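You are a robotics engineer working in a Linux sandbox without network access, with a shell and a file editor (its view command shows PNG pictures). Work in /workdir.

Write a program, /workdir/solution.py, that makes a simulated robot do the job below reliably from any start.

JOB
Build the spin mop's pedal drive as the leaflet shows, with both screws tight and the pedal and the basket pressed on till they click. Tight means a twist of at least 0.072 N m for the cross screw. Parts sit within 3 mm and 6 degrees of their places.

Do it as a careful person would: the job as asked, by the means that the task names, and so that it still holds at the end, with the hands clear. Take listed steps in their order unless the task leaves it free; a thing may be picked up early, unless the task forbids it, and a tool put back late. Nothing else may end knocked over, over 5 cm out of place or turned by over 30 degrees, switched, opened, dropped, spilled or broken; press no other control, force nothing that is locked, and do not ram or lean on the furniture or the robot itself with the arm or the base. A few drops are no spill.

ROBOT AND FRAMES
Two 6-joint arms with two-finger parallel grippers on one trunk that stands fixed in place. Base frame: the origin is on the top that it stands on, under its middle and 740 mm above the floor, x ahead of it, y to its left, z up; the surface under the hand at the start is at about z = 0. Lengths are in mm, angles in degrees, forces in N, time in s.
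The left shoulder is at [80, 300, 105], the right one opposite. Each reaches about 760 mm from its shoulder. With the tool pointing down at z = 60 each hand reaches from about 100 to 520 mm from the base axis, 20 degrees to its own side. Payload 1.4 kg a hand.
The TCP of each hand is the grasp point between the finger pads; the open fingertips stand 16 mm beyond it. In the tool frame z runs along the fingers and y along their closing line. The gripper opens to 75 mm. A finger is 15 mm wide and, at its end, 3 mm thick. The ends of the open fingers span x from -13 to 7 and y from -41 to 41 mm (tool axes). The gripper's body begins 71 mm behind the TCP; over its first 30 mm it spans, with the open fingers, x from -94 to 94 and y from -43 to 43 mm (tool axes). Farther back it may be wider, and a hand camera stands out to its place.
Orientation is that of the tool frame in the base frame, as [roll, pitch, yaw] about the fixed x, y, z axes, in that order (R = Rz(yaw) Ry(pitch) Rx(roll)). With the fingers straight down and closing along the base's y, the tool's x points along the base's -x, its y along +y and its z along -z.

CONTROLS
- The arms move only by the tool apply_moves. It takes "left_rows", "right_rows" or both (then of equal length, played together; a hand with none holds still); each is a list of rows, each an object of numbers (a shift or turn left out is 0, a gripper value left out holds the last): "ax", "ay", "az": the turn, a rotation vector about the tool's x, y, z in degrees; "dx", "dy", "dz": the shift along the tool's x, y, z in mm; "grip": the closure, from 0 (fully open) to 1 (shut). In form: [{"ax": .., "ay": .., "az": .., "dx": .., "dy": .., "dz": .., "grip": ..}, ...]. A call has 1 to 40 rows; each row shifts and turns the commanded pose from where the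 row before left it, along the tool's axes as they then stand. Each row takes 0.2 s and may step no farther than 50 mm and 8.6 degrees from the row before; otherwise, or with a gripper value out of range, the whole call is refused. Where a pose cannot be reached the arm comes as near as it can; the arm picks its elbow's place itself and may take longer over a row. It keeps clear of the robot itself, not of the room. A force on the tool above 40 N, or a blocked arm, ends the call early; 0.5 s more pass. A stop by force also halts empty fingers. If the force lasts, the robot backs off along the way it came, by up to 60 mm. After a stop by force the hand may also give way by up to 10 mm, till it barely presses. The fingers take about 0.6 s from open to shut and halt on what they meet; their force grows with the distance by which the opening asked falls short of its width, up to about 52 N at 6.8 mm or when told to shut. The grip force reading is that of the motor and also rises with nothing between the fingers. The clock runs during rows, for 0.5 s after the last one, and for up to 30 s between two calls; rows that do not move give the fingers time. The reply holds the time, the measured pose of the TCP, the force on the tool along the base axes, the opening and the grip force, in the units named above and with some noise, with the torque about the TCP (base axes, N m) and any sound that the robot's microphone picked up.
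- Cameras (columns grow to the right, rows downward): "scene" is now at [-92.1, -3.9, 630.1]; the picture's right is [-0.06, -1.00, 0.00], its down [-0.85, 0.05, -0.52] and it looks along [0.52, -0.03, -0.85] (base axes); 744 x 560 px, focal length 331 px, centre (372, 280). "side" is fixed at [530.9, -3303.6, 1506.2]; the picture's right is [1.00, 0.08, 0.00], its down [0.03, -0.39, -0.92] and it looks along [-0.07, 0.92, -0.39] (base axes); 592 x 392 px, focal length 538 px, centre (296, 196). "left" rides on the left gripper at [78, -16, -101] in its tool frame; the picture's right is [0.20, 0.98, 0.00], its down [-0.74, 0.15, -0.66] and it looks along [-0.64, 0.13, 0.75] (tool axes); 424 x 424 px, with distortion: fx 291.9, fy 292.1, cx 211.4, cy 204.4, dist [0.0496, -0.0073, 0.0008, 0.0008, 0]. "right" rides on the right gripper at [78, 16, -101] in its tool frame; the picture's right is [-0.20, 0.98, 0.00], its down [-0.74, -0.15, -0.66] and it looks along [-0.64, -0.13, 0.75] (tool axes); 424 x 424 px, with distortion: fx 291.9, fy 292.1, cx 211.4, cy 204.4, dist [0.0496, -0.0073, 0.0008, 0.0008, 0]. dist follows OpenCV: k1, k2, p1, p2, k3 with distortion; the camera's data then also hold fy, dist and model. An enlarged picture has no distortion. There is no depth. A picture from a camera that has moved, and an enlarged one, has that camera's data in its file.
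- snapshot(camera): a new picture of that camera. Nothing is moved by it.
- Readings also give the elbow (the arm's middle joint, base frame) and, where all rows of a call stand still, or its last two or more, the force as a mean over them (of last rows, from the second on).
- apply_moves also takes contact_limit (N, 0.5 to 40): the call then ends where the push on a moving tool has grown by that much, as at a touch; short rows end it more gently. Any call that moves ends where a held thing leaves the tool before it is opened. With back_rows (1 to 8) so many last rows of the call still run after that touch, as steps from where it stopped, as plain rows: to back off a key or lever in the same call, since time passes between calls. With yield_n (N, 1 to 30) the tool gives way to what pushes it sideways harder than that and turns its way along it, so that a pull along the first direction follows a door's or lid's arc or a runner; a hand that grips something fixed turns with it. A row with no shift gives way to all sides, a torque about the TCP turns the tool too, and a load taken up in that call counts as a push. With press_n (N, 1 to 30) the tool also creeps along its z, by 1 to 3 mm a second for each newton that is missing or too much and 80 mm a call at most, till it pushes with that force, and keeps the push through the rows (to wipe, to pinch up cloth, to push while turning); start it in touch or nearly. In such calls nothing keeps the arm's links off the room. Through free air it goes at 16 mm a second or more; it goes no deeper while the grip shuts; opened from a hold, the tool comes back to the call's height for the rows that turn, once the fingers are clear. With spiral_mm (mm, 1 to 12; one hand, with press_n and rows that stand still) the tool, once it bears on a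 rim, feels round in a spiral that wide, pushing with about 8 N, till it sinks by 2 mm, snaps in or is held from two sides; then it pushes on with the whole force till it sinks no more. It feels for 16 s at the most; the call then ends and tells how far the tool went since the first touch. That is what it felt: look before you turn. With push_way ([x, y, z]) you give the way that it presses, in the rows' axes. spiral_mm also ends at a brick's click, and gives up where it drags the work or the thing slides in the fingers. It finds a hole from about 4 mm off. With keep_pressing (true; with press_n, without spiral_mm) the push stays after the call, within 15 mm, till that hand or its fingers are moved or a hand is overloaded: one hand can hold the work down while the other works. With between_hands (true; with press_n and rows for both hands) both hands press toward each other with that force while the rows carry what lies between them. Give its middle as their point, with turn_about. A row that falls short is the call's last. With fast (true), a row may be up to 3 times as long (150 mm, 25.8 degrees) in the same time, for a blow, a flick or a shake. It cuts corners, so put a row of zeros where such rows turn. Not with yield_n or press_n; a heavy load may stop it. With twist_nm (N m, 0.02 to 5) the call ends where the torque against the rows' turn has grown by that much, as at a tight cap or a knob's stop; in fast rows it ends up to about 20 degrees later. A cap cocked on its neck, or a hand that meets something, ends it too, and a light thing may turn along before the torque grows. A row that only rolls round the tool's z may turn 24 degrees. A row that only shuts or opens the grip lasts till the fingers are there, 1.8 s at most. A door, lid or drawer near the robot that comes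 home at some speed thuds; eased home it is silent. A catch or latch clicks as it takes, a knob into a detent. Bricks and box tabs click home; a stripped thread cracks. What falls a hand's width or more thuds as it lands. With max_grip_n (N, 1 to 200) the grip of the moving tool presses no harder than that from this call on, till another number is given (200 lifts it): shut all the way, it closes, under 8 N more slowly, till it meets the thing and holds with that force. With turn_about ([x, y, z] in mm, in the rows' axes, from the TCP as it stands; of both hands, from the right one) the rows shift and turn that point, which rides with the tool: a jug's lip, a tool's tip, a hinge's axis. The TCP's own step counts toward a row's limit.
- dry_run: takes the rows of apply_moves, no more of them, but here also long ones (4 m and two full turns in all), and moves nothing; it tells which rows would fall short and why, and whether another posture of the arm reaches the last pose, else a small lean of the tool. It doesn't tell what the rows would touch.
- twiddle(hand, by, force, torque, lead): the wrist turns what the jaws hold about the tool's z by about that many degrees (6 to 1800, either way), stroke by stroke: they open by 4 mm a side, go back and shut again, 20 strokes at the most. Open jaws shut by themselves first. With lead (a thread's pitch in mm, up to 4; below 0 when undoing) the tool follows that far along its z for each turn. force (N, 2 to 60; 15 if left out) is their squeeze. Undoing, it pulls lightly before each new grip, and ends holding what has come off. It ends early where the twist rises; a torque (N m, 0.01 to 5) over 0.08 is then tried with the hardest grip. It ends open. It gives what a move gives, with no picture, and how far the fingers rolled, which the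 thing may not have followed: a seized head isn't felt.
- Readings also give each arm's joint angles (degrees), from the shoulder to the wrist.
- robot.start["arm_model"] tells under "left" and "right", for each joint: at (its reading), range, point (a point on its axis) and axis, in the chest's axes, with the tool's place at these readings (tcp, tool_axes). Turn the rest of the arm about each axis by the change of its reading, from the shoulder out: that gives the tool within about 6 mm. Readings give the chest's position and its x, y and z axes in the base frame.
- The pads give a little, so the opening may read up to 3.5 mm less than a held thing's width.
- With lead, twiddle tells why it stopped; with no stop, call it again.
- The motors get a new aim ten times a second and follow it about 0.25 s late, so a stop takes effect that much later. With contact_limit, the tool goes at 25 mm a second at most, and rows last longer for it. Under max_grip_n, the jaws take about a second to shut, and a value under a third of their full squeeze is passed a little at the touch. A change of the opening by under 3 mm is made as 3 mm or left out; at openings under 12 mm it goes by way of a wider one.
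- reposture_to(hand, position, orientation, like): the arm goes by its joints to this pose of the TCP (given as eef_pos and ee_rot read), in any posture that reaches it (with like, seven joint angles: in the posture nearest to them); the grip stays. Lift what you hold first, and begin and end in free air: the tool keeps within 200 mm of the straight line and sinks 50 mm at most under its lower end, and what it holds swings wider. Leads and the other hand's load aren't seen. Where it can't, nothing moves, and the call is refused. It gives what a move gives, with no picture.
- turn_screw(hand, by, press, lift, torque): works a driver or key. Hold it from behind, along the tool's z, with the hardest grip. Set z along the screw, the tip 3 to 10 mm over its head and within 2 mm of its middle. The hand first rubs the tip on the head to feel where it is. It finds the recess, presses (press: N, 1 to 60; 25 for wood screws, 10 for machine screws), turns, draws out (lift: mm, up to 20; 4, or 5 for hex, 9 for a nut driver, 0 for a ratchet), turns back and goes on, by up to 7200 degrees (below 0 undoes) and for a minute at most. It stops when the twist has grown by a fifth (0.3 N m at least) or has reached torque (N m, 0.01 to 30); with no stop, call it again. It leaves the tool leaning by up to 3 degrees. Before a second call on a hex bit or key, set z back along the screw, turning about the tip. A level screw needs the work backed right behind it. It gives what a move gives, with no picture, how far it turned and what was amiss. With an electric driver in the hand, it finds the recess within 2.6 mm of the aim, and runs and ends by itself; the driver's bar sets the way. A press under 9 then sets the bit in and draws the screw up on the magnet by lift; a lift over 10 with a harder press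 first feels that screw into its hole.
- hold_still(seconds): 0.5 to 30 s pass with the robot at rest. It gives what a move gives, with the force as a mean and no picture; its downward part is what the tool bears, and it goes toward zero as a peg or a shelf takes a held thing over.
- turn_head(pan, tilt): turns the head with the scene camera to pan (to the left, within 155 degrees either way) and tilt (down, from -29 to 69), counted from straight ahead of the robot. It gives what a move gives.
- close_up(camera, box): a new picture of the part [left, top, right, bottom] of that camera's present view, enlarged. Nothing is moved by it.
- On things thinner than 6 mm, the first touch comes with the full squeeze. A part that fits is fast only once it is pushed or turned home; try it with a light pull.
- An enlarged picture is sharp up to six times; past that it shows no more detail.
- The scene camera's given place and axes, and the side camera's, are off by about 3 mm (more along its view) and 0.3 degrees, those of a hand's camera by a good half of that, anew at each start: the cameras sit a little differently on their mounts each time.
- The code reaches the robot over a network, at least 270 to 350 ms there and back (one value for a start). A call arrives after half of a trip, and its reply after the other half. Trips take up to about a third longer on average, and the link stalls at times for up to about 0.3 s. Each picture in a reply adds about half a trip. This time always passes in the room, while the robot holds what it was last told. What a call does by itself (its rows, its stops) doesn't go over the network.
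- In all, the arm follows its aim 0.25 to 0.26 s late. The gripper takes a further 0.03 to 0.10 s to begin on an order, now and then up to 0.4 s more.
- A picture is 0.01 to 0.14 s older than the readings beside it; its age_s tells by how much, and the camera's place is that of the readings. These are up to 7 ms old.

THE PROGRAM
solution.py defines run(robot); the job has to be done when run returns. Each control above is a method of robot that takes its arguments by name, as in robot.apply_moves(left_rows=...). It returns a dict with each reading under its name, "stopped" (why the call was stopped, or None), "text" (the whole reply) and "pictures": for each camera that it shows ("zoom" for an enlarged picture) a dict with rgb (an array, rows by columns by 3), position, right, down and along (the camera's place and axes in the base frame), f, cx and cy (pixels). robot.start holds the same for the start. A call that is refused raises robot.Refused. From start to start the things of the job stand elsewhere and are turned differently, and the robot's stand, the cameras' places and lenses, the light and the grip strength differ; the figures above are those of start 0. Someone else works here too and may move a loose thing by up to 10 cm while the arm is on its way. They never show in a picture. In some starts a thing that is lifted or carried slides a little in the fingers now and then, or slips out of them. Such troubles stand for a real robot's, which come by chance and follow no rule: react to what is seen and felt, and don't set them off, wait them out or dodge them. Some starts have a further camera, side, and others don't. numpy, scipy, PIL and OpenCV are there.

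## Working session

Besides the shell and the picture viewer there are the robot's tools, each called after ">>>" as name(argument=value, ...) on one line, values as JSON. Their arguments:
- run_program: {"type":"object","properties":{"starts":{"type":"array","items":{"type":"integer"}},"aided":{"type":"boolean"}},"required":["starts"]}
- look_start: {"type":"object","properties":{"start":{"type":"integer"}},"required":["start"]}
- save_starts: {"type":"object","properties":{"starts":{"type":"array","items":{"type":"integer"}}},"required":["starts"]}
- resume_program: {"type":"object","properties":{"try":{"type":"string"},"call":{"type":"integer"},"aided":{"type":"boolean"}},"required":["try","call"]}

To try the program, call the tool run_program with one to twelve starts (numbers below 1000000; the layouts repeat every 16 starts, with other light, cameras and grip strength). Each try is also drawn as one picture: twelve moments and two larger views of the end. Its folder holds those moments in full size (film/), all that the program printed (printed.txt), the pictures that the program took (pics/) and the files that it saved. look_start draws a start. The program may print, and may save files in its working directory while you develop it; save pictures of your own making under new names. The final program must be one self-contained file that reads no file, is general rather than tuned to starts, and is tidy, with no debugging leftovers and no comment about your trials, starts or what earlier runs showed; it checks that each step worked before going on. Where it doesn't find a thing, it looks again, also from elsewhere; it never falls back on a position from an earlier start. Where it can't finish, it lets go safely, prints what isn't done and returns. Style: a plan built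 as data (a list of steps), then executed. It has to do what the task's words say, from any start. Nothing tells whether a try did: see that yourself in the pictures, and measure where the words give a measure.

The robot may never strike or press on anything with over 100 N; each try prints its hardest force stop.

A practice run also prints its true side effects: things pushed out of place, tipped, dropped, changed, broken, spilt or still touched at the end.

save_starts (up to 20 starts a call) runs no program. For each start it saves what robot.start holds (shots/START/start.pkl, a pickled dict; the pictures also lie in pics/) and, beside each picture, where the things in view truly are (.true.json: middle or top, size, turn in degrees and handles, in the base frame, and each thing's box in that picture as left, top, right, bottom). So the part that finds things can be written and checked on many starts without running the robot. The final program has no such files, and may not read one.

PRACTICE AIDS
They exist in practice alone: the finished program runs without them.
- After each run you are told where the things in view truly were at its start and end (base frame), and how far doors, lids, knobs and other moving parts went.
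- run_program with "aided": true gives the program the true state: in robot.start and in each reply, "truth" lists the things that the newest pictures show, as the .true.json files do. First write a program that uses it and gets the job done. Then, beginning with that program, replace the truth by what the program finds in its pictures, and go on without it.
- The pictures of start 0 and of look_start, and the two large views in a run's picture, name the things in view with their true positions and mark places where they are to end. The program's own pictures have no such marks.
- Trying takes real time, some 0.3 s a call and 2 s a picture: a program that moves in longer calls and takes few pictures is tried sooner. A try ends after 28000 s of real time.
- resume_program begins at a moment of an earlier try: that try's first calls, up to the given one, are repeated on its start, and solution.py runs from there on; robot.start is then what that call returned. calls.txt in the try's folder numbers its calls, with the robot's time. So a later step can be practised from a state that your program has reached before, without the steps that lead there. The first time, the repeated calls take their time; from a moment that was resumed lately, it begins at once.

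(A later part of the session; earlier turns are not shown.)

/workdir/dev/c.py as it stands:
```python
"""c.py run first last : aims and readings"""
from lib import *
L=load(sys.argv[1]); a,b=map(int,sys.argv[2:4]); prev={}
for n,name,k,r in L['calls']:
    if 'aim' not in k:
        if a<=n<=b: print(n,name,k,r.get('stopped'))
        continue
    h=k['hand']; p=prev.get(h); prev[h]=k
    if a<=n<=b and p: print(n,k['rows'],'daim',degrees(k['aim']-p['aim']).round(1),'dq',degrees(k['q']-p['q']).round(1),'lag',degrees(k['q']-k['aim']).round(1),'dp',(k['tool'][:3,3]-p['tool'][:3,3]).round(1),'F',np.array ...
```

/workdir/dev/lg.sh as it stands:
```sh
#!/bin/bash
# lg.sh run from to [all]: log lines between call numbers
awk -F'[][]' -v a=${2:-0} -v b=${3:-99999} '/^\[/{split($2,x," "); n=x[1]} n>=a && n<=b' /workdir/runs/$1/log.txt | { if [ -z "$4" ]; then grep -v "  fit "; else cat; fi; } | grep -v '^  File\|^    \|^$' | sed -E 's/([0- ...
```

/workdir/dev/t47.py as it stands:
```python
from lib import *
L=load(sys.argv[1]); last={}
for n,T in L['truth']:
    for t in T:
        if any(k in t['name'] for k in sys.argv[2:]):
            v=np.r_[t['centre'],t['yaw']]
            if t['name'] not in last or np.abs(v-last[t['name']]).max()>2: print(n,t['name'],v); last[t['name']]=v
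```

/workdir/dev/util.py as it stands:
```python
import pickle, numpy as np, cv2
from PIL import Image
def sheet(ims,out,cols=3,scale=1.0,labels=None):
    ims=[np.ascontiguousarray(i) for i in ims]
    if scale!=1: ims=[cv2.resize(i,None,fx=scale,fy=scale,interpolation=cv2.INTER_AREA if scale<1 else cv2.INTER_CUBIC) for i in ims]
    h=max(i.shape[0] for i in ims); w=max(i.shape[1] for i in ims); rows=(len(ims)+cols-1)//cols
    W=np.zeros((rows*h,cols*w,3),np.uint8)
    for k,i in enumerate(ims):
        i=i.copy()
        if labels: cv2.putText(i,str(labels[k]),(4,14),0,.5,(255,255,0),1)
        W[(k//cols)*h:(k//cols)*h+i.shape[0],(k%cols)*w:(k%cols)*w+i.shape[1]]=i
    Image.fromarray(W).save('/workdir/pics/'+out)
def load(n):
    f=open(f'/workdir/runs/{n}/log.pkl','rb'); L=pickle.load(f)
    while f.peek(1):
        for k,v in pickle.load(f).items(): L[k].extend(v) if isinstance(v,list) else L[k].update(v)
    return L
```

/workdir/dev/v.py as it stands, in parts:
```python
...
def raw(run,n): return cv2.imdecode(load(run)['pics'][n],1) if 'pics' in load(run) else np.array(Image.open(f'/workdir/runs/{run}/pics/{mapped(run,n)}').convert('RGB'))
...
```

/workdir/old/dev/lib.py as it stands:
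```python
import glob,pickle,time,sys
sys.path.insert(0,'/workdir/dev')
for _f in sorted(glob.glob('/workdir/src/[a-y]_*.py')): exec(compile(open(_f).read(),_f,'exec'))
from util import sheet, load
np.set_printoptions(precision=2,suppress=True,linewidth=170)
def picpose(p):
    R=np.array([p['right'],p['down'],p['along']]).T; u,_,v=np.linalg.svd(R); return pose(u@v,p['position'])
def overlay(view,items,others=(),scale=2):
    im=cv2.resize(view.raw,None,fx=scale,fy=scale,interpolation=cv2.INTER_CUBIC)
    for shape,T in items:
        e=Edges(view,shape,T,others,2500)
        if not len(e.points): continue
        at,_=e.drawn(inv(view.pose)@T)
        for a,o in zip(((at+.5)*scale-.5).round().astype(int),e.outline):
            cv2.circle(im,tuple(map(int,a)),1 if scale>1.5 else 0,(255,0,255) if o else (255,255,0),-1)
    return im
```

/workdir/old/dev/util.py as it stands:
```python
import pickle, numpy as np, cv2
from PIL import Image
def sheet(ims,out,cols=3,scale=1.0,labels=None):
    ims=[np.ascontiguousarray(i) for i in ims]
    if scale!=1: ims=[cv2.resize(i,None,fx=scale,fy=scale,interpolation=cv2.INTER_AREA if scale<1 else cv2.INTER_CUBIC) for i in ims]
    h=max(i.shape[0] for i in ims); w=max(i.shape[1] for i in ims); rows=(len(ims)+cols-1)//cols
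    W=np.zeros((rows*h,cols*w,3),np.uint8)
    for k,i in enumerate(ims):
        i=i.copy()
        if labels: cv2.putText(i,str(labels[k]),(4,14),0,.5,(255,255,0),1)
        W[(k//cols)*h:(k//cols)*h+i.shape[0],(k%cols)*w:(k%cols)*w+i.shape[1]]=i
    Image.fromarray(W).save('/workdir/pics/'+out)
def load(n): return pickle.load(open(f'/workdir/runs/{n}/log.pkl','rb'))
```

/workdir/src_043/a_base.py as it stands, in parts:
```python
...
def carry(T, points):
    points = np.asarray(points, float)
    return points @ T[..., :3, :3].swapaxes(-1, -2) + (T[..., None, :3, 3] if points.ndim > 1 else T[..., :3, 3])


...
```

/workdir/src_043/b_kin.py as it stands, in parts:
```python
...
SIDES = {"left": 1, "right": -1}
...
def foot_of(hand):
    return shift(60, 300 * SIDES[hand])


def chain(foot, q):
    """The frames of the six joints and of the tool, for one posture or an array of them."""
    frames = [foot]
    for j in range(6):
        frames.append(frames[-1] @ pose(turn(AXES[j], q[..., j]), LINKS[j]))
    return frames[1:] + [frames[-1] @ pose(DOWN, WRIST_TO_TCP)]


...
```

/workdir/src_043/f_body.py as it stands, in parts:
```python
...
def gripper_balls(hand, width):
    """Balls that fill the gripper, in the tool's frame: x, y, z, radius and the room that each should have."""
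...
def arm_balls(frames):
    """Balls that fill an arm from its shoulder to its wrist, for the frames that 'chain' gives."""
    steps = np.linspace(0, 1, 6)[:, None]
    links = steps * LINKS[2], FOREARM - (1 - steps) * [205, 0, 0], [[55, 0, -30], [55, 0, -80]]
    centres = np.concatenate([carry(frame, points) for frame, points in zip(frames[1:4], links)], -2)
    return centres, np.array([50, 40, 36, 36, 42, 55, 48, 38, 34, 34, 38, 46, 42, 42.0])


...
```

```bash
cd /workdir; dev/lg.sh 043_start2 0 1000 all | grep -A70 "STATE 7" | grep -v "fit scene" | cut -c1-140 | head -56; cd dev; python t47.py 043_start2 "cross screw" | grep -v driver | awk '$1>140' | grep -v "\[ *[0-3][0-9][0-9]\." | head -20
```

```text
[195 310s] === STATE 7 screw 1 wall 10.6
[195 310s] screw 1 direct 8.54 relay inf
[199 321s] fit right screw 1 0.68/0.74 sh1.00 d [ 0.2 -2.6 2.4] r [-1.1 1. -0.5]
[199 321s] fit right screw 1 0.65/0.68 sh1.00 d [ 0. -0. 0.1] r [-1.4 0.5 0.3]
[199 321s] fit right screw 1 0.67/0.72 sh1.00 d [ 0.2 -2.6 2.3] r [-1.1 1. -0.5]
[201 324s] fit right screw 1 0.78/0.75 sh0.84 d [0.7 1.7 1.3] r [ 0.3 0.3 -0.5]
[201 324s] fit right screw 1 0.76/0.74 sh0.84 d [ 0. -0. 0.] r [ 0.1 -0.1 -0. ]
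[201 324s] fit right screw 1 0.78/0.75 sh0.84 d [0.7 1.7 1.3] r [ 0.3 0.3 -0.5]
[202 327s] settled after 1
[208 335s] pick short 1.28 miss [ 1.13 -1.54 -5.56]
[209 336s] closed 0.0
[213 342s] TROUBLE the fingers missed the screw 1
[216 347s] screw 1 direct 11.59 relay 16.07
[219 351s] fit right screw 1 0.52/0.51 sh1.00 d [10. 5.2 -1.9] r [-1.6 -3.9 6.6]
[219 351s] fit right screw 1 0.46/0.46 sh1.00 d [0. 0. 0.1] r [-0.8 -0.1 -0.3]
[219 351s] fit right screw 1 0.82/0.81 sh1.00 d [9.2 4.1 2.9] r [ 3.3 -0.4 17.4]
[221 355s] fit right screw 1 0.69/0.69 sh0.70 d [ 0.4 -0.3 1.6] r [-0.1 -0.1 0.3]
[221 355s] fit right screw 1 0.69/0.69 sh0.70 d [ 0. -0. 0.] r [-0.1 -0. 0. ]
[221 355s] fit right screw 1 0.69/0.69 sh0.70 d [ 0.4 -0.3 1.6] r [-0.1 -0.1 0.3]
[222 358s] settled after 1
[228 366s] pick short 1.35 miss [ 1.28 -2.52 -4.01]
[229 368s] closed 0.0
[233 373s] TROUBLE the fingers missed the screw 1
[236 379s] screw 1 direct 8.28 relay inf
[240 392s] fit left screw 1 0.64/0.67 sh1.00 d [3.1 5.8 1. ] r [ 0. 0.1 -2.8]
[240 392s] fit left screw 1 0.76/0.77 sh1.00 d [-0.1 -0.6 -0.3] r [ 2.7 -0.3 -0.4]
[240 392s] fit left screw 1 0.66/0.68 sh1.00 d [3.1 5.8 1. ] r [ 0.4 0.1 -2.9]
[242 395s] fit left screw 1 0.77/0.75 sh0.92 d [0.5 0.7 0.6] r [ 0.1 0.4 -2.2]
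[242 395s] fit left screw 1 0.76/0.75 sh0.90 d [-0. -0. -0.] r [ 0.1 -0. -0.1]
[242 395s] fit left screw 1 0.77/0.75 sh0.92 d [0.5 0.7 0.6] r [ 0.1 0.4 -2.2]
[243 398s] settled after 1
[251 410s] pick short -2.05 miss [-0.07 -0.32 1.27]
[252 411s] closed 7.8
[254 413s] fit left screw 1 (held) 0.65/0.67 sh0.72 d [-2.4 0.3 3.7] r [ 2.1 -6.3 -1.9]
[256 419s] fit left screw 1 (held) 0.63/0.61 sh0.73 d [ 1.7 -0.1 -0.9] r [-0.3 4.4 -0.7]
[257 419s] fit left cover 1.00/0.99 sh0.27 d [ 4. -0.7 -1.5] r [-0.5 0.5 -0.2]
[257 419s] screw 1 left tilt 59.64 q [-48. 38. -12. -85. -12. -11.]
[263 428s] fit left cover 0.99/0.99 sh0.33 d [-1. 3.3 1. ] r [-0.1 0.1 -1.6]
[265 433s] settled after 2
[265 433s] lined up 9.2 [ 0. -0.1 9. -0.4 0.6 0.5]
[271 442s] sunk 5.19 [ 1.5 -0. -0.5 -0.6 1. 0.4] [-1.8 0.9 1.9]
[277 450s] fit left cover 0.90/0.90 sh0.43 d [ 1. -0.5 0.2] r [-0.1 0.5 -0.5]
[278 450s] fit left screw 1 0.43/0.51 sh0.65 d [ 2.5 1. -0.6] r [ 1.2 2. -0.4]
[281 458s] fit left cover 1.00/0.94 sh0.37 d [ 1.1 1.4 -0.8] r [ 0.8 -0.6 1. ]
[282 458s] fit left screw 1 0.93/0.90 sh0.63 d [-0.1 -1.5 -7. ] r [-0.2 -0.2 -4. ]
[282 458s] seated? [-0.7 -0.3 -4.7 -0.3 0.7 -2.7]
[285 469s] fit left cover 0.99/0.95 sh0.50 d [-1.8 -1.5 0.1] r [-0.6 0. 0.4]
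[286 469s] fit left screw 1 0.93/0.93 sh0.62 d [ 1.9 1.9 -6.9] r [ 0.2 -0.2 -5. ]
[286 469s] seated? [-1. 0.1 -4.6 -0. 0.5 -4.2]
[286 469s] TROUBLE the screw 1 is not seen in its place
[287 472s] GAVE UP 3 attempts have failed
[289 480s] === STATE end wall 14.9
[289 480s] cpu 45.65 rss 253
199 cross screw [ 492. -178.    3.   -1.]
201 cross screw [ 492. -178.    3.   -1.]
219 cross screw [ 492. -178.    3.   -1.]
221 cross screw [ 492. -178.    3.   -1.]
240 cross screw [ 492. -178.    3.   -1.]
242 cross screw [ 492. -178.    3.   -1.]
254 cross screw [ 492. -178.    3.   -1.]
256 cross screw [ 451. -183.   81.  129.]
256 cross screw [ 492. -178.    3.   -1.]
257 cross screw [ 451. -183.   81.  129.]
257 cross screw [ 492. -178.    3.   -1.]
263 cross screw [ 455. -184.   51.  128.]
263 cross screw [ 492. -178.    3.   -1.]
277 cross screw [ 454. -184.   34.  128.]
277 cross screw [ 492. -178.    3.   -1.]
278 cross screw [ 454. -184.   34.  128.]
278 cross screw [ 492. -178.    3.   -1.]
281 cross screw [ 454. -184.   34.  128.]
281 cross screw [ 492. -178.    3.   -1.]
282 cross screw [ 454. -184.   34.  128.]
```

```bash
cd /workdir/dev; python t47.py 043_start2 "cross screw" | grep -v "driver\|492. -178" | awk '$1>190 && $1<260' | cut -c1-60 | uniq -f1 | head; python c.py 043_start2 202 209 | cut -c1-180;  python c.py 043_start2 258 273 | cut -c1-180; python v.py 043_start2 201 221 242 256 263 286
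```

```text
199 cross screw [169. -72.   3. -77.]
219 cross screw [178. -68.   3. -83.]
240 cross screw [180. -63.   3.  50.]
254 cross screw [182. -64.  27.  49.]
256 cross screw [ 451. -183.   81.  129.]
202 7 daim [-0.   0.3 -0.3 -0.5  1.5 -0.2] dq [ 0.  -0.   0.  -0.5  1.  -0. ] lag [-0.1 -0.1  0.1  0.2 -0.3 -0. ] dp [-2.8  0.7 -1.7] F [-1.  0.  0.] w 18.6
203 3 daim [ 0.   1.3  0.   0.2 -0.4 -0. ] dq [-0.   1.  -0.   0.2  0.  -0.1] lag [-0.2 -0.4 -0.   0.2  0.1 -0.2] dp [-0.1 -1.4 -3.4] F [-1. -1. -0.] w 18.6
204 3 daim [ 0.   1.1  0.  -0.1 -0.   0.1] dq [ 0.1  1.  -0.  -0.1 -0.1 -0.1] lag [-0.1 -0.5 -0.1  0.2  0.1 -0.3] dp [ 0.2 -1.  -3.7] F [ 0. -2.  0.] w 18.6
205 3 daim [-0.1  1.1  0.   0.1  0.   0.1] dq [-0.2  0.9  0.   0.  -0.   0.2] lag [-0.2 -0.7 -0.1  0.1  0.  -0.2] dp [ 0.2 -1.3 -3.3] F [-0. -3.  1.] w 18.6
206 3 daim [ 0.1  1.1 -0.  -0.   0.  -0.1] dq [-0.   0.3  0.   0.   0.   0. ] lag [-0.3 -1.4  0.   0.1  0.  -0.2] dp [ 0.  -0.8 -1.4] F [-2. -1.  0.] w 18.6
207 3 daim [ 0.   1.1 -0.  -0.  -0.  -0. ] dq [0. 0. 0. 0. 0. 0.] lag [-0.3 -2.5  0.   0.1  0.  -0.1] dp [0. 0. 0.] F [-0. -1.  1.] w 18.6
208 1 daim [-0.1 -2.4  0.   0.1  0.1 -0.1] dq [-0.  -1.2 -0.1  0.3  0.  -0.3] lag [-0.2 -1.2 -0.1  0.4 -0.  -0.3] dp [-0.   1.   4.4] F [-0.  1. -2.] w 18.6
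209 1 daim [0. 0. 0. 0. 0. 0.] dq [ 0.1 -0.   0.  -0.  -0.   0.1] lag [-0.1 -1.3 -0.   0.3 -0.  -0.2] dp [ 0. -0.  0.] F [-1.  1. -3.] w 0.0
258 6 daim [  0.7   1.3   7.3 -10.9  -1.8   0.3] dq [  0.7   1.8   6.1 -10.1  -1.9   0.3] lag [-0.2 -0.6 -0.4  0.6  0.2 -0.1] dp [  2.5  -0.6 -31.1] F [ 0. -1.  2.] w 7.8
259 3 daim [ 0.  -1.3  0.   0.   0.   0. ] dq [ 0.1 -0.1  0.2 -0.5 -0.1  0. ] lag [-0.1  0.5 -0.2  0.1  0.1 -0.1] dp [ 0.7 -0.1  1. ] F [ 2. -2.  1.] w 7.8
260 3 daim [ 0.  -0.1  0.   0.   0.   0. ] dq [ 0.  -0.  -0.  -0.1 -0.  -0. ] lag [-0.1  0.6 -0.3  0.   0.  -0.1] dp [ 0.3 -0.1  0.4] F [ 2. -3.  0.] w 7.8
261 3 daim [ 0.  -0.1  0.   0.   0.   0. ] dq [-0. -0.  0. -0.  0.  0.] lag [-0.1  0.7 -0.2  0.   0.  -0.1] dp [-0.  0. -0.] F [ 2. -3. -2.] w 7.8
262 3 daim [ 0.  -0.1  0.   0.   0.   0. ] dq [ 0.  0. -0.  0. -0. -0.] lag [-0.   0.7 -0.3  0.   0.  -0.1] dp [0.1 0.1 0. ] F [ 2. -1. -1.] w 7.8
264 7 daim [-0.1  0.8 -0.4  1.3  0.1 -0.1] dq [-0.   0.1 -0.1  0.8  0.1  0. ] lag [-0.   0.   0.  -0.5  0.   0.1] dp [-0.7  1.1 -2.7] F [ 1. -2.  1.] w 7.8
265 7 daim [0.  0.  0.  0.2 0.  0. ] dq [ 0.  -0.  -0.1  0.5 -0.1 -0. ] lag [-0.   0.  -0.1 -0.2 -0.1  0. ] dp [-0.7  0.6 -0.7] F [1. 0. 0.] w 7.8
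266 3 daim [-0.   0.7 -0.2 -0.3  0.  -0. ] dq [-0.   0.3 -0.5  0.3  0.   0. ] lag [-0.  -0.4 -0.4  0.5 -0.   0.1] dp [ 0.7 -0.8 -0.1] F [-3.  4.  1.] w 7.8
267 3 daim [ 0.   0.2  0.2 -0.2 -0.  -0. ] dq [ 0.   0.1  0.1 -0.3 -0.  -0. ] lag [-0.  -0.6 -0.5  0.3 -0.   0.1] dp [ 0.3 -0.4 -0. ] F [ 2. -2.  2.] w 7.8
268 3 daim [-0.   0.2  0.   0.2  0.   0. ] dq [ 0.   0.1  0.1 -0.3 -0.1  0. ] lag [ 0.  -0.8 -0.4 -0.2 -0.1  0.1] dp [ 0.2 -0.3 -0.5] F [-1.  1.  3.] w 7.8
269 3 daim [-0.   0.2  0.   0.1  0.  -0. ] dq [-0.1  0.   0.  -0.1 -0.  -0. ] lag [-0.1 -1.  -0.4 -0.4 -0.1  0.1] dp [-0.2 -0.1 -0.2] F [-2.  2.  2.] w 7.8
270 3 daim [ 0.   0.2 -0.   0.   0.   0. ] dq [ 0.1  0.1 -0.1  0.   0.  -0. ] lag [-0.  -1.2 -0.5 -0.3 -0.1  0. ] dp [ 0.4 -0.  -0.2] F [-3.  2.  2.] w 7.8
271 3 daim [-0.   0.2  0.  -0.  -0.   0. ] dq [-0.   0.8  0.2 -0.3 -0.1  0. ] lag [-0.  -0.7 -0.3 -0.6 -0.2  0. ] dp [-0.7  0.2 -8.3] F [-2.  1.  2.] w 7.8
272 1 daim [-0.  -0.7 -0.4 -0.8 -0.2 -0. ] dq [-0.  -0.1  0.   0.   0.1  0. ] lag [-0.  -0.1  0.1  0.2  0.1  0.1] dp [0.2 0.2 0.2] F [-1.  1. -0.] w 7.8
273 1 daim [0. 0. 0. 0. 0. 0.] dq [-0.  -0.   0.1 -0.2  0.   0. ] lag [-0.1 -0.1  0.2 -0.   0.1  0.1] dp [ 0.  -0.1  0.1] F [ 0. -0. -0.] w 12.9
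```

View /workdir/pics/a.png

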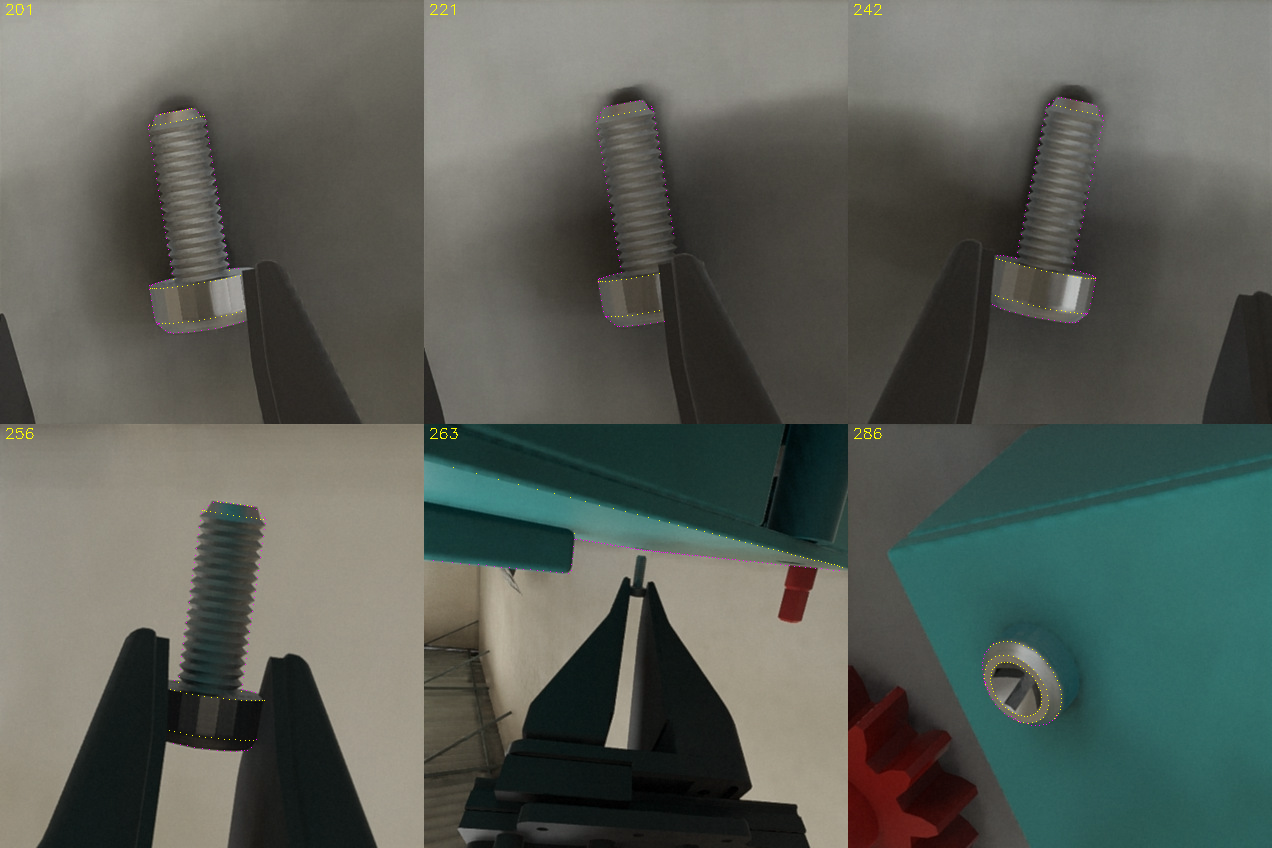

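```bash
cd /workdir/dev; python - <<'E'
from lib import *
L=load('043_start2')
for n,name,k,r in L['calls']:
    if n in (205,206,207,208,226,227,228,250): print(n,degrees(k['q']).round(1),k['tool'][:3,3].round(1),r[k['hand']+'_eef_pos'],r[k['hand']+'_ee_rot'],r[k['hand']+'_wrist_torque'],r[k['hand']+'_contact_force'],r[k['hand']+'_joint angles'])
    if n==207: print(r['text'])
print([t for n,T in L['truth'] if n==286 for t in T if 'screw' in t['name']][:1])
E
python c.py 043_start2 222 229 | cut -c1-180
```

```text
205 [ 89.1   6.2  35.5 -41.1 -14.2  73.5] [157.  -68.3  20. ] [145.9, -44.9, 24.5] [-176.5, -13.8, -17.8] [0.04, -0.01, -0.04] [-0.5, -2.7, 0.9] [89.1, 6.2, 0.0, 125.5, 48.9, 104.2, -73.5]
206 [ 89.1   6.6  35.5 -41.1 -14.2  73.5] [157.  -69.1  18.5] [145.9, -45.7, 22.9] [-176.9, -13.9, -17.7] [0.0, -0.05, -0.05] [-1.6, -1.4, 0.5] [89.1, 6.6, 0.0, 125.5, 48.9, 104.2, -73.5]
207 [ 89.1   6.6  35.5 -41.1 -14.2  73.5] [157.  -69.1  18.5] [145.9, -45.7, 22.9] [-176.9, -13.9, -17.7] [0.02, -0.02, -0.04] [-0.2, -1.1, 1.1] [89.1, 6.6, 0.0, 125.5, 48.9, 104.2, -73.5]
t: 334.0
left_eef_pos: [260.8, 299.0, 202.2]
left_ee_rot: [179.9, 35.9, 179.9]
left_contact_force: [1.2, -0.9, 1.2]
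left_wrist_torque: [-0.01, -0.05, 0.03]
left_width: 19.1
left_grip_force: 0.0
left_joint angles: [0.4, -35.8, 0.0, 115.3, 64.6, 90.3, 0.3]
left_elbow: [-73.9, 301.0, 318.9]
right_eef_pos: [145.9, -45.7, 22.9]
right_ee_rot: [-176.9, -13.9, -17.7]
right_contact_force: [-0.2, -1.1, 1.1]
right_wrist_torque: [0.02, -0.02, -0.04]
right_width: 18.6
right_grip_force: 0.1
right_joint angles: [89.1, 6.6, 0.0, 125.5, 48.9, 104.2, -73.5]
right_elbow: [60.9, -249.9, 367.0]
right joints allow a turn about the tool's z of: [0.0, 0.0]
chest position: [-0.2, -0.0, 105.0]
chest axes: [[1.0, 0.0, 0.0], [0.0, 1.0, 0.0], [0.0, 0.0, 1.0]]
head pan, tilt: [-11.9, 62.7]
208 [ 89.    5.4  35.5 -40.8 -14.2  73.2] [157.  -68.1  22.9] [145.9, -45.0, 28.1] [-175.9, -13.6, -18.2] [0.04, 0.01, 0.03] [-0.4, 1.0, -2.4] [89.0, 5.4, 0.0, 125.5, 49.2, 104.2, -73.3]
226 [ 88.6   0.9  41.8 -45.9 -15.5  92.3] [165.3 -66.6  18.4] [153.3, -42.9, 24.8] [-177.3, -15.6, 0.1] [0.0, -0.01, 0.0] [-0.6, -1.5, -0.2] [88.6, 0.9, 0.0, 131.8, 44.0, 105.5, -92.3]
227 [ 88.6   0.9  41.8 -45.9 -15.5  92.3] [165.3 -66.6  18.4] [153.3, -42.9, 24.8] [-177.3, -15.6, 0.1] [0.01, 0.02, 0.0] [-0.3, -0.4, 1.0] [88.6, 0.9, 0.0, 131.8, 44.0, 105.5, -92.3]
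228 [ 88.7   0.1  41.8 -45.9 -15.6  92.2] [165.6 -65.7  21.3] [153.0, -41.9, 28.3] [-176.5, -15.7, -0.1] [0.04, -0.01, 0.03] [0.9, 0.4, -1.0] [88.6, 0.1, 0.0, 131.8, 44.1, 105.5, -92.3]
250 [-86.7  24.1  13.9 -40.4  15.9 -98.6] [167.9 -66.1  14.9] [168.8, -68.0, 21.0] [180.0, -16.1, -5.0] [-0.03, 0.08, 0.02] [-2.1, 1.5, 6.6] [86.7, 24.1, 0.0, 103.9, 49.6, 105.9, -98.6]
[{'name': 'cross screw', 'centre': [454.0, -184.0, 34.0], 'size': [9.0, 9.0, 18.0], 'yaw': 128.0, 'tilt': 0, 'foot_top_z': [25.0, 43.0]}]
222 7 daim [ 0.2  0.3 -0.5  0.5  1.1 -0.5] dq [ 0.1  0.  -0.1  0.   0.6 -0. ] lag [ 0.1  0.  -0.   0.1 -0.5  0.1] dp [-1.6  0.3 -0.9] F [ 0. -3.  0.] w 19.1
223 3 daim [ 0.1  1.4 -0.1  0.2 -0.3 -0. ] dq [-0.1  1.  -0.   0.3  0.4  0.1] lag [-0.2 -0.4  0.   0.2  0.2  0.2] dp [-1.  -1.4 -4.1] F [ 0. -1. -0.] w 19.1
224 3 daim [ 0.   1.   0.  -0.1 -0.2 -0. ] dq [ 0.   1.  -0.  -0.2 -0.2 -0. ] lag [-0.2 -0.4 -0.   0.1  0.2  0.3] dp [ 0.6 -0.9 -3.5] F [ 0. -1.  0.] w 19.1
225 3 daim [-0.   1.   0.   0.1  0.1  0. ] dq [-0.1  1.3 -0.1  0.1  0.1 -0. ] lag [-0.3 -0.2 -0.1  0.1  0.1  0.2] dp [ 0.1 -1.8 -5. ] F [ 0. -2.  1.] w 19.1
226 3 daim [ 0.1  1.1  0.  -0.1 -0.   0. ] dq [-0.   0.5  0.  -0.1  0.1  0.1] lag [-0.4 -0.7 -0.1  0.1  0.2  0.3] dp [-0.1 -0.7 -2.2] F [-1. -2. -0.] w 19.1
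227 3 daim [ 0.   1.1 -0.   0.  -0.  -0. ] dq [0. 0. 0. 0. 0. 0.] lag [-0.4 -1.8 -0.1  0.   0.3  0.3] dp [0. 0. 0.] F [-0. -0.  1.] w 19.1
228 1 daim [-0.4 -1.7 -0.2 -0.1  0.3  0.2] dq [ 0.1 -0.8 -0.   0.1 -0.1 -0.1] lag [ 0.  -0.8  0.1  0.2 -0.1  0. ] dp [0.3 0.9 2.9] F [ 1.  0. -1.] w 19.1
229 1 daim [0. 0. 0. 0. 0. 0.] dq [ 0.1 -0.2 -0.3  0.   0.   0. ] lag [ 0.2 -1.1 -0.3  0.3 -0.1  0.1] dp [0.  2.1 2. ] F [ 0.  1. -1.] w 0.0
```

```bash
cd /workdir/dev; cat > t56.py <<'E'
from lib import *
def near(hand,q):
    fr=chain(foot_of(hand),q); B=gripper_balls(hand,19); c,r=arm_balls(fr); P=np.r_[carry(fr[-1],B[:,:3]),c[4:]]; R=np.r_[B[:,3],r[4:]]; out=[]
    for nm,d in (('mast',np.hypot(P[:,0]+.2*P[:,2],P[:,1])-R),('trunk',np.where(P[:,2]-R<165,np.hypot(P[:,0],P[:,1])-R,999)),('base',np.where(P[:,2]-R<165,np.hypot(P[:,0]-60,P[:,1]-300*SIDES[hand])-R,999))):
        k=np.argmin(d); out.append(f'{nm} {d[k]:.0f} {P[k].round()}')
    return ' | '.join(out)
for f in sorted(glob.glob('/workdir/runs/04[23]*/log.pkl')):
    run=f.split('/')[-2]; L=load(run); last=None; best={}
    for n,name,k,r in L['calls']:
        if 'q' not in k: continue
        h=k['hand']; z=r.get(h+" joints allow a turn about the tool's z of")
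        if ("robot's body" in r['text'] or z==[0,0]) and (last is None or norm(k['q']-last)>.1):
            last=k['q']; print(run,n,h,'STOP' if "robot's body" in r['text'] else 'zero',degrees(k['q']).round(),near(h,k['q']))
E
python t56.py | sed 's/  */ /g' | head -40
```

```text
042_start19 480 right STOP [128. -14. 54. -27. -19. 44.] mast 83 [ -82. -119. 209.] | trunk 106 [ -75. -127. 161.] | base 83 [ 24. -207. 117.]
043_start2 198 right zero [ 92. 5. 28. -30. -15. 71.] mast 50 [ 36. -29. 121.] | trunk 15 [ 47. 31. 199.] | base 213 [ 99. -73. 140.]
043_start2 206 right zero [ 89. 7. 36. -41. -14. 73.] mast 57 [ 49. -32. 86.] | trunk 28 [ 65. 26. 167.] | base 211 [113. -78. 103.]
043_start2 218 right zero [ 92. 5. 29. -31. -15. 72.] mast 51 [ 44. -8. 120.] | trunk 15 [ 51. -25. 206.] | base 212 [101. -75. 138.]
043_start3 161 right STOP [133. -10. 47. -19. -17. 42.] mast 93 [-108. -119. 221.] | trunk 116 [ -11. -133. 130.] | base 91 [ 7. -206. 140.]
043_start3 168 right STOP [130. -12. 52. -25. -20. 44.] mast 88 [ -91. -120. 208.] | trunk 112 [ -83. -130. 159.] | base 86 [ 21. -205. 121.]
043_start3 173 right STOP [131. -13. 47. -17. -19. 43.] mast 88 [ -97. -119. 229.] | trunk 115 [ -87. -130. 182.] | base 86 [ 17. -207. 147.]
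```

```bash
cd /workdir; dev/lg.sh 043_start4 0 130 all | cut -c1-120 | head -30; cd dev; python t47.py 043_start4 housing cover rest leaflet | head -5; python - <<'E'
from v import *
L=load('043_start4'); ns=sorted(L['pics']); 
ov=[n for n in ns if abs(L['reads'][n]['cam']['f']/L['reads'][ns[0]]['cam']['f']-1)<.01][:12]; print(ov)
ims=[np.vstack([np.hstack([raw('043_start4',ov[k+2*j+i]) for i in (0,1)]) for j in (0,1)]) for k in (0,4,8)]
Image.fromarray(ims[0]).save('../pics/a.png')
E
sed -n '1,/^class Edges/p' ../src/e_see.py
```

```text
[0 0s] start 20
[8 7s] fit scene basket 0.97/0.89 sh1.00 d [ 10.7 -25.4 1.5] r [-0.4 -0.2 86.2]
[9 7s] fit scene basket 0.97/0.64 sh1.00 d [-0.7 0.7 1.7] r [0.2 0.1 3.5]
[9 7s] fit scene white gear 0.73/0.82 sh1.00 d [-2.9 2.6 -0.2] r [ 0.1 -0.3 7.9]
[10 7s] fit scene white gear 0.91/0.89 sh1.00 d [-4.7 -1.4 -1.7] r [-0.1 0.2 -0. ]
[10 7s] fit scene yellow gear 0.95/0.85 sh1.00 d [ 2.4 -0.6 -0. ] r [-0.1 -0.1 1.8]
[11 7s] fit scene yellow gear 0.96/0.79 sh1.00 d [-1.9 0.3 -2.3] r [0. 0.1 0. ]
[11 7s] fit scene bar 0.53/0.59 sh1.00 d [-20.3 2.9 0. ] r [ -0.1 -0. 103.6]
[12 7s] fit scene bar 0.99/0.92 sh1.00 d [32.2 17. 0.5] r [ 0.3 0. -65.9]
[13 7s] fit scene bar 1.00/0.94 sh1.00 d [-5.2 -0.9 1.4] r [-0.2 0.7 -0.2]
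[13 7s] fit scene screwdriver 0.95/0.95 sh1.00 d [-51. -7.3 0.7] r [ 0.1 -0.1 14.3]
[14 7s] fit scene screwdriver 0.87/0.90 sh1.00 d [-7.3 -0.5 3.2] r [ 0.7 0.7 -0. ]
[14 7s] fit scene block 1.00/0.92 sh1.00 d [ 0.5 -2.6 2.7] r [-0.1 -0.8 1.9]
[15 7s] fit scene block 0.99/0.74 sh1.00 d [ 0.3 1.4 -5.2] r [-0.8 0.5 -0.1]
[15 7s] fit scene screw 1 0.83/0.83 sh1.00 d [ 2.2 -1.3 0.1] r [ -0.2 -0.1 -67.7]
[16 7s] fit scene screw 1 0.80/0.83 sh1.00 d [0. 1.9 0.2] r [ 0.8 -1.1 -162.5]
[16 7s] fit scene screw 2 0.95/0.94 sh1.00 d [-4.9 -5.6 0.1] r [ 0.2 0.3 -74.7]
[17 7s] fit scene screw 2 0.90/0.91 sh1.00 d [2.8 3.4 0.5] r [ -0.5 -0. -21.3]
[23 28s] fit scene basket 0.98/0.59 sh1.00 d [-0.3 0.1 0.8] r [ 0. -0.1 -0.3]
[23 28s] fit scene basket 0.98/0.57 sh1.00 d [-0.1 0.1 0.2] r [-0. 0. 0.7]
[23 28s] fit scene basket 0.98/0.59 sh1.00 d [-0.3 0.1 0.8] r [ 0. -0.1 -0.3]
[24 28s] fit scene yellow gear 0.95/0.86 sh1.00 d [ 1. -0.1 -2.5] r [-0.1 -0.1 -0. ]
[25 28s] fit scene screwdriver 0.81/0.86 sh1.00 d [-4.2 -0.8 3.9] r [3.1 1.2 0.2]
[26 28s] fit scene block 0.83/0.63 sh1.00 d [-1.1 -0.8 2.7] r [3.1 1. 0.5]
[26 28s] fit scene block 0.88/0.67 sh1.00 d [-2.6 -0.7 6.7] r [-1.4 1.5 -0.2]
[26 28s] fit scene block 0.83/0.63 sh1.00 d [-1.1 -0.8 2.7] r [3.1 1. 0.5]
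[27 28s] fit scene screw 1 0.88/0.86 sh1.00 d [ 0. 0. -0.1] r [-1. -1. 0.4]
[28 28s] fit scene screw 2 0.94/0.94 sh1.00 d [-0.1 -0. 0.1] r [-0.3 -0. -0.3]
[34 44s] fit scene basket 0.96/0.55 sh1.00 d [-0.4 0.2 0.9] r [ 0. -0.1 0.5]
[34 44s] fit scene basket 0.96/0.55 sh1.00 d [-0. 0. 0.] r [0. 0. 0.1]
5 gear housing [462. -36.  18. 173.]
5 gear cover [ 719.  -23.   19. -133.]
5 spring rest [ 594. -113.    5. -178.]
5 leaflet [ 668. -250.  133. -178.]
[5, 6, 7, 8, 19, 20, 21, 22, 30, 31, 32, 33]
# ---------------------------------------------------------------- pictures

def tint(colour, rgb):
    """How much white-balanced pixels (the table is 1, 1, 1) look like the colour, from 0 to 1."""
    r, g, b = rgb[..., 0], rgb[..., 1], rgb[..., 2]
    level = (r + g + b) / 3 + 0.05
    pale = np.clip((0.5 - (rgb.max(-1) - rgb.min(-1)) / level) / 0.2, 0, 1)
    if colour == "teal":
        value = (np.minimum(g, b + 0.1 * level) - r - 1.5 * np.maximum(0, b - g - 0.12 * level)) / level / 0.55
    elif colour == "yellow":
        value = (np.minimum(r, g / 0.8) - b) / level / 0.9 * np.clip((g / (r + 0.01) - 0.66) / 0.08, 0, 1)
    elif colour == "wood":
        value = (r - b) / level / 0.55 * np.clip((g / (r + 0.01) - 0.48) / 0.08, 0, 1)
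    elif colour == "red":
        value = (r - 1.35 * np.maximum(g, b)) / level / 0.7
    elif colour == "blue":
        value = (b - np.maximum(r, 1.15 * g)) / level / 0.45
    elif colour == "black":
        value = (0.85 - level) / 0.4 * pale
    elif colour == "handle":
        value = tint("red", rgb) + tint("black", rgb)
    else:
        value = (level - 0.85) / 0.6 * pale
    return np.clip(value, 0, 1)


def sample(image, pixels):
    """Bilinear values of the image at a grid of pixels."""
    grid = pixels.astype(np.float32)
    return cv2.remap(image, grid[..., 0], grid[..., 1], cv2.INTER_LINEAR, borderMode=cv2.BORDER_REPLICATE)


def blurred(image, sigma):
    return cv2.GaussianBlur(image, (0, 0), sigma)


def slopes(image):
    return [cv2.Sobel(image, cv2.CV_32F, 1 - k, k, scale=1 / 8) for k in (0, 1)]


def level_and_chroma(rgb):
    r, g, b = cv2.split(rgb)
    return (r + g + b) / 3, cv2.max(cv2.max(r, g), b) - cv2.min(cv2.min(r, g), b)


class View:
    """An undistorted picture with its lens; 'pose' is the best guess of where the camera stood."""

    def __init__(self, picture, where, white=None, covers=(), camera=None):
        self.raw, self.camera = picture["rgb"], camera
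        self.f, self.centre = float(picture["f"]), np.array([picture["cx"], picture["cy"]]) - 0.5
        self.size = np.array(self.raw.shape[1::-1])
        self.pose, self.covers = where, covers
        self.white = self.table_colour() if white is None else white
        self.rgb = self.raw.astype(np.float32) / self.white.astype(np.float32)
        self.tints, self.levels = {}, {}

    def table_colour(self):
        """The commonest grey that is not dark."""
        pixels = cv2.blur(self.raw, (5, 5))[::4, ::4].reshape(-1, 3).astype(float)
        grey = pixels[(np.ptp(pixels, axis=1) < 0.22 * pixels.mean(1)) & (pixels.mean(1) > 75)]
        return np.median(grey, axis=0) if len(grey) > 50 else np.full(3, 135.0)

    @cached_property
    def grain(self):
        """The slope that mere noise gives."""
        return float(np.median(norm(np.dstack(slopes(blurred(self.rgb[-560:, -744:], 0.9)))[::3, ::3], axis=2)))

    @cached_property
    def free(self):
        """The pixels that none of the covering outlines (the robot's own body) takes."""
        mask = np.ones(self.raw.shape[:2], np.uint8)
        for points in self.covers:
            ahead = points[points[:, 2] > 10]
            if len(ahead) > 2:
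                cv2.fillConvexPoly(mask, cv2.convexHull(self.pixel(ahead).clip(-2e4, 2e4).round().astype(np.int32)), 0)
        return mask

    @cached_property
    def speckle(self):
        """Small grey marks on grey ground, as bare metal makes them."""
        level, chroma = level_and_chroma(blurred(self.rgb, 0.7))
        grey = chroma < 0.3 * level + 0.03
        ground, chroma = level_and_chroma(cv2.medianBlur(self.raw, 31) / self.white.astype(np.float32))
        return np.clip(np.abs(level / (ground + 0.02) - 1) / 0.25 - 0.15, 0, 1) * (grey & (chroma < 0.25 * ground))

    @cached_property
    def strange(self):
        """The pixels that show neither the bare table nor a shadow on it."""
        level, chroma = level_and_chroma(blurred(self.rgb, 1.2))
        return cv2.morphologyEx(((chroma > 0.22 * level) | (level < 0.42)).astype(np.uint8), cv2.MORPH_OPEN, np.ones((3, 3)))

    def tinted(self, colour):
        if colour not in self.tints:
            self.tints = {colour: np.vstack([tint(colour, rows) for rows in np.array_split(blurred(self.rgb, 0.7), 8)])}
        return self.tints[colour]

    def features(self, colour, scale):
        """At a reduced scale: the edges' direction (as a doubled angle) and the slope of the tint."""
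        if (colour, scale) not in self.levels:
            small = cv2.resize(self.rgb, None, fx=scale, fy=scale, interpolation=cv2.INTER_AREA)
            gx, gy = slopes(blurred(small, 0.6))
            strength = (gx * gx + gy * gy).sum(2)
            layers = [layer.sum(2) / (strength + 0.04 ** 2) for layer in (gx * gx - gy * gy, 2 * gx * gy)]
            layers += [-3 * g for g in slopes(tint(colour, small))] if colour else [0 * strength] * 2
            free = cv2.resize(self.free, small.shape[1::-1], interpolation=cv2.INTER_NEAREST)
            self.levels[colour, scale] = blurred(np.dstack(layers) * free[..., None], 0.7)
        return self.levels[colour, scale]

    def pixel(self, local):
        return self.centre + self.f * local[..., :2] / np.maximum(local[..., 2:], 1.0)

    def project(self, points):
        return self.pixel(carry(inv(self.pose), points))

    def ball(self, centre, radius):
        """The middle and the radius, in pixels, of a ball."""
        local = carry(inv(self.pose), centre)
        return self.pixel(local), radius * self.f * norm(local) / max(local[2], 30) ** 2

    def around(self, centre, radius):
        """The part of the view that shows a ball."""
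        middle, reach = self.ball(centre, radius)
        (left, top), (right, bottom) = (middle + [[-reach - 16], [reach + 16]]).clip(0, self.size).astype(int)
        cx, cy = self.centre + 0.5 - [left, top]
        return View({"rgb": self.raw[top:bottom, left:right], "f": self.f, "cx": cx, "cy": cy}, self.pose, self.white, self.covers, self.camera)

    def rays(self, pixels):
        offsets = (np.asarray(pixels, float) - self.centre) / self.f
        return np.concatenate([offsets, np.ones_like(offsets[..., :1])], -1) @ self.pose[:3, :3].T

    def on_level(self, pixels, z):
        ways = self.rays(pixels)
        return self.pose[:3, 3] + ways * ((z - self.pose[2, 3]) / np.minimum(ways[..., 2:], -1e-3))

    def is_near(self, points):
        """Whether the camera can judge what is at these points; those of the hands are short-sighted."""
        return norm(points - self.pose[:3, 3], axis=-1) < (440 if self.camera in SIDES else np.inf)

    def shows(self, pixels, margin=3):
        column, row = np.moveaxis(pixels.round().clip(0, self.size - 1).astype(int), -1, 0)
        return ((pixels > margin) & (pixels < self.size - 1 - margin)).all(-1) & (self.free[row, column] > 0)


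class Edges:
```

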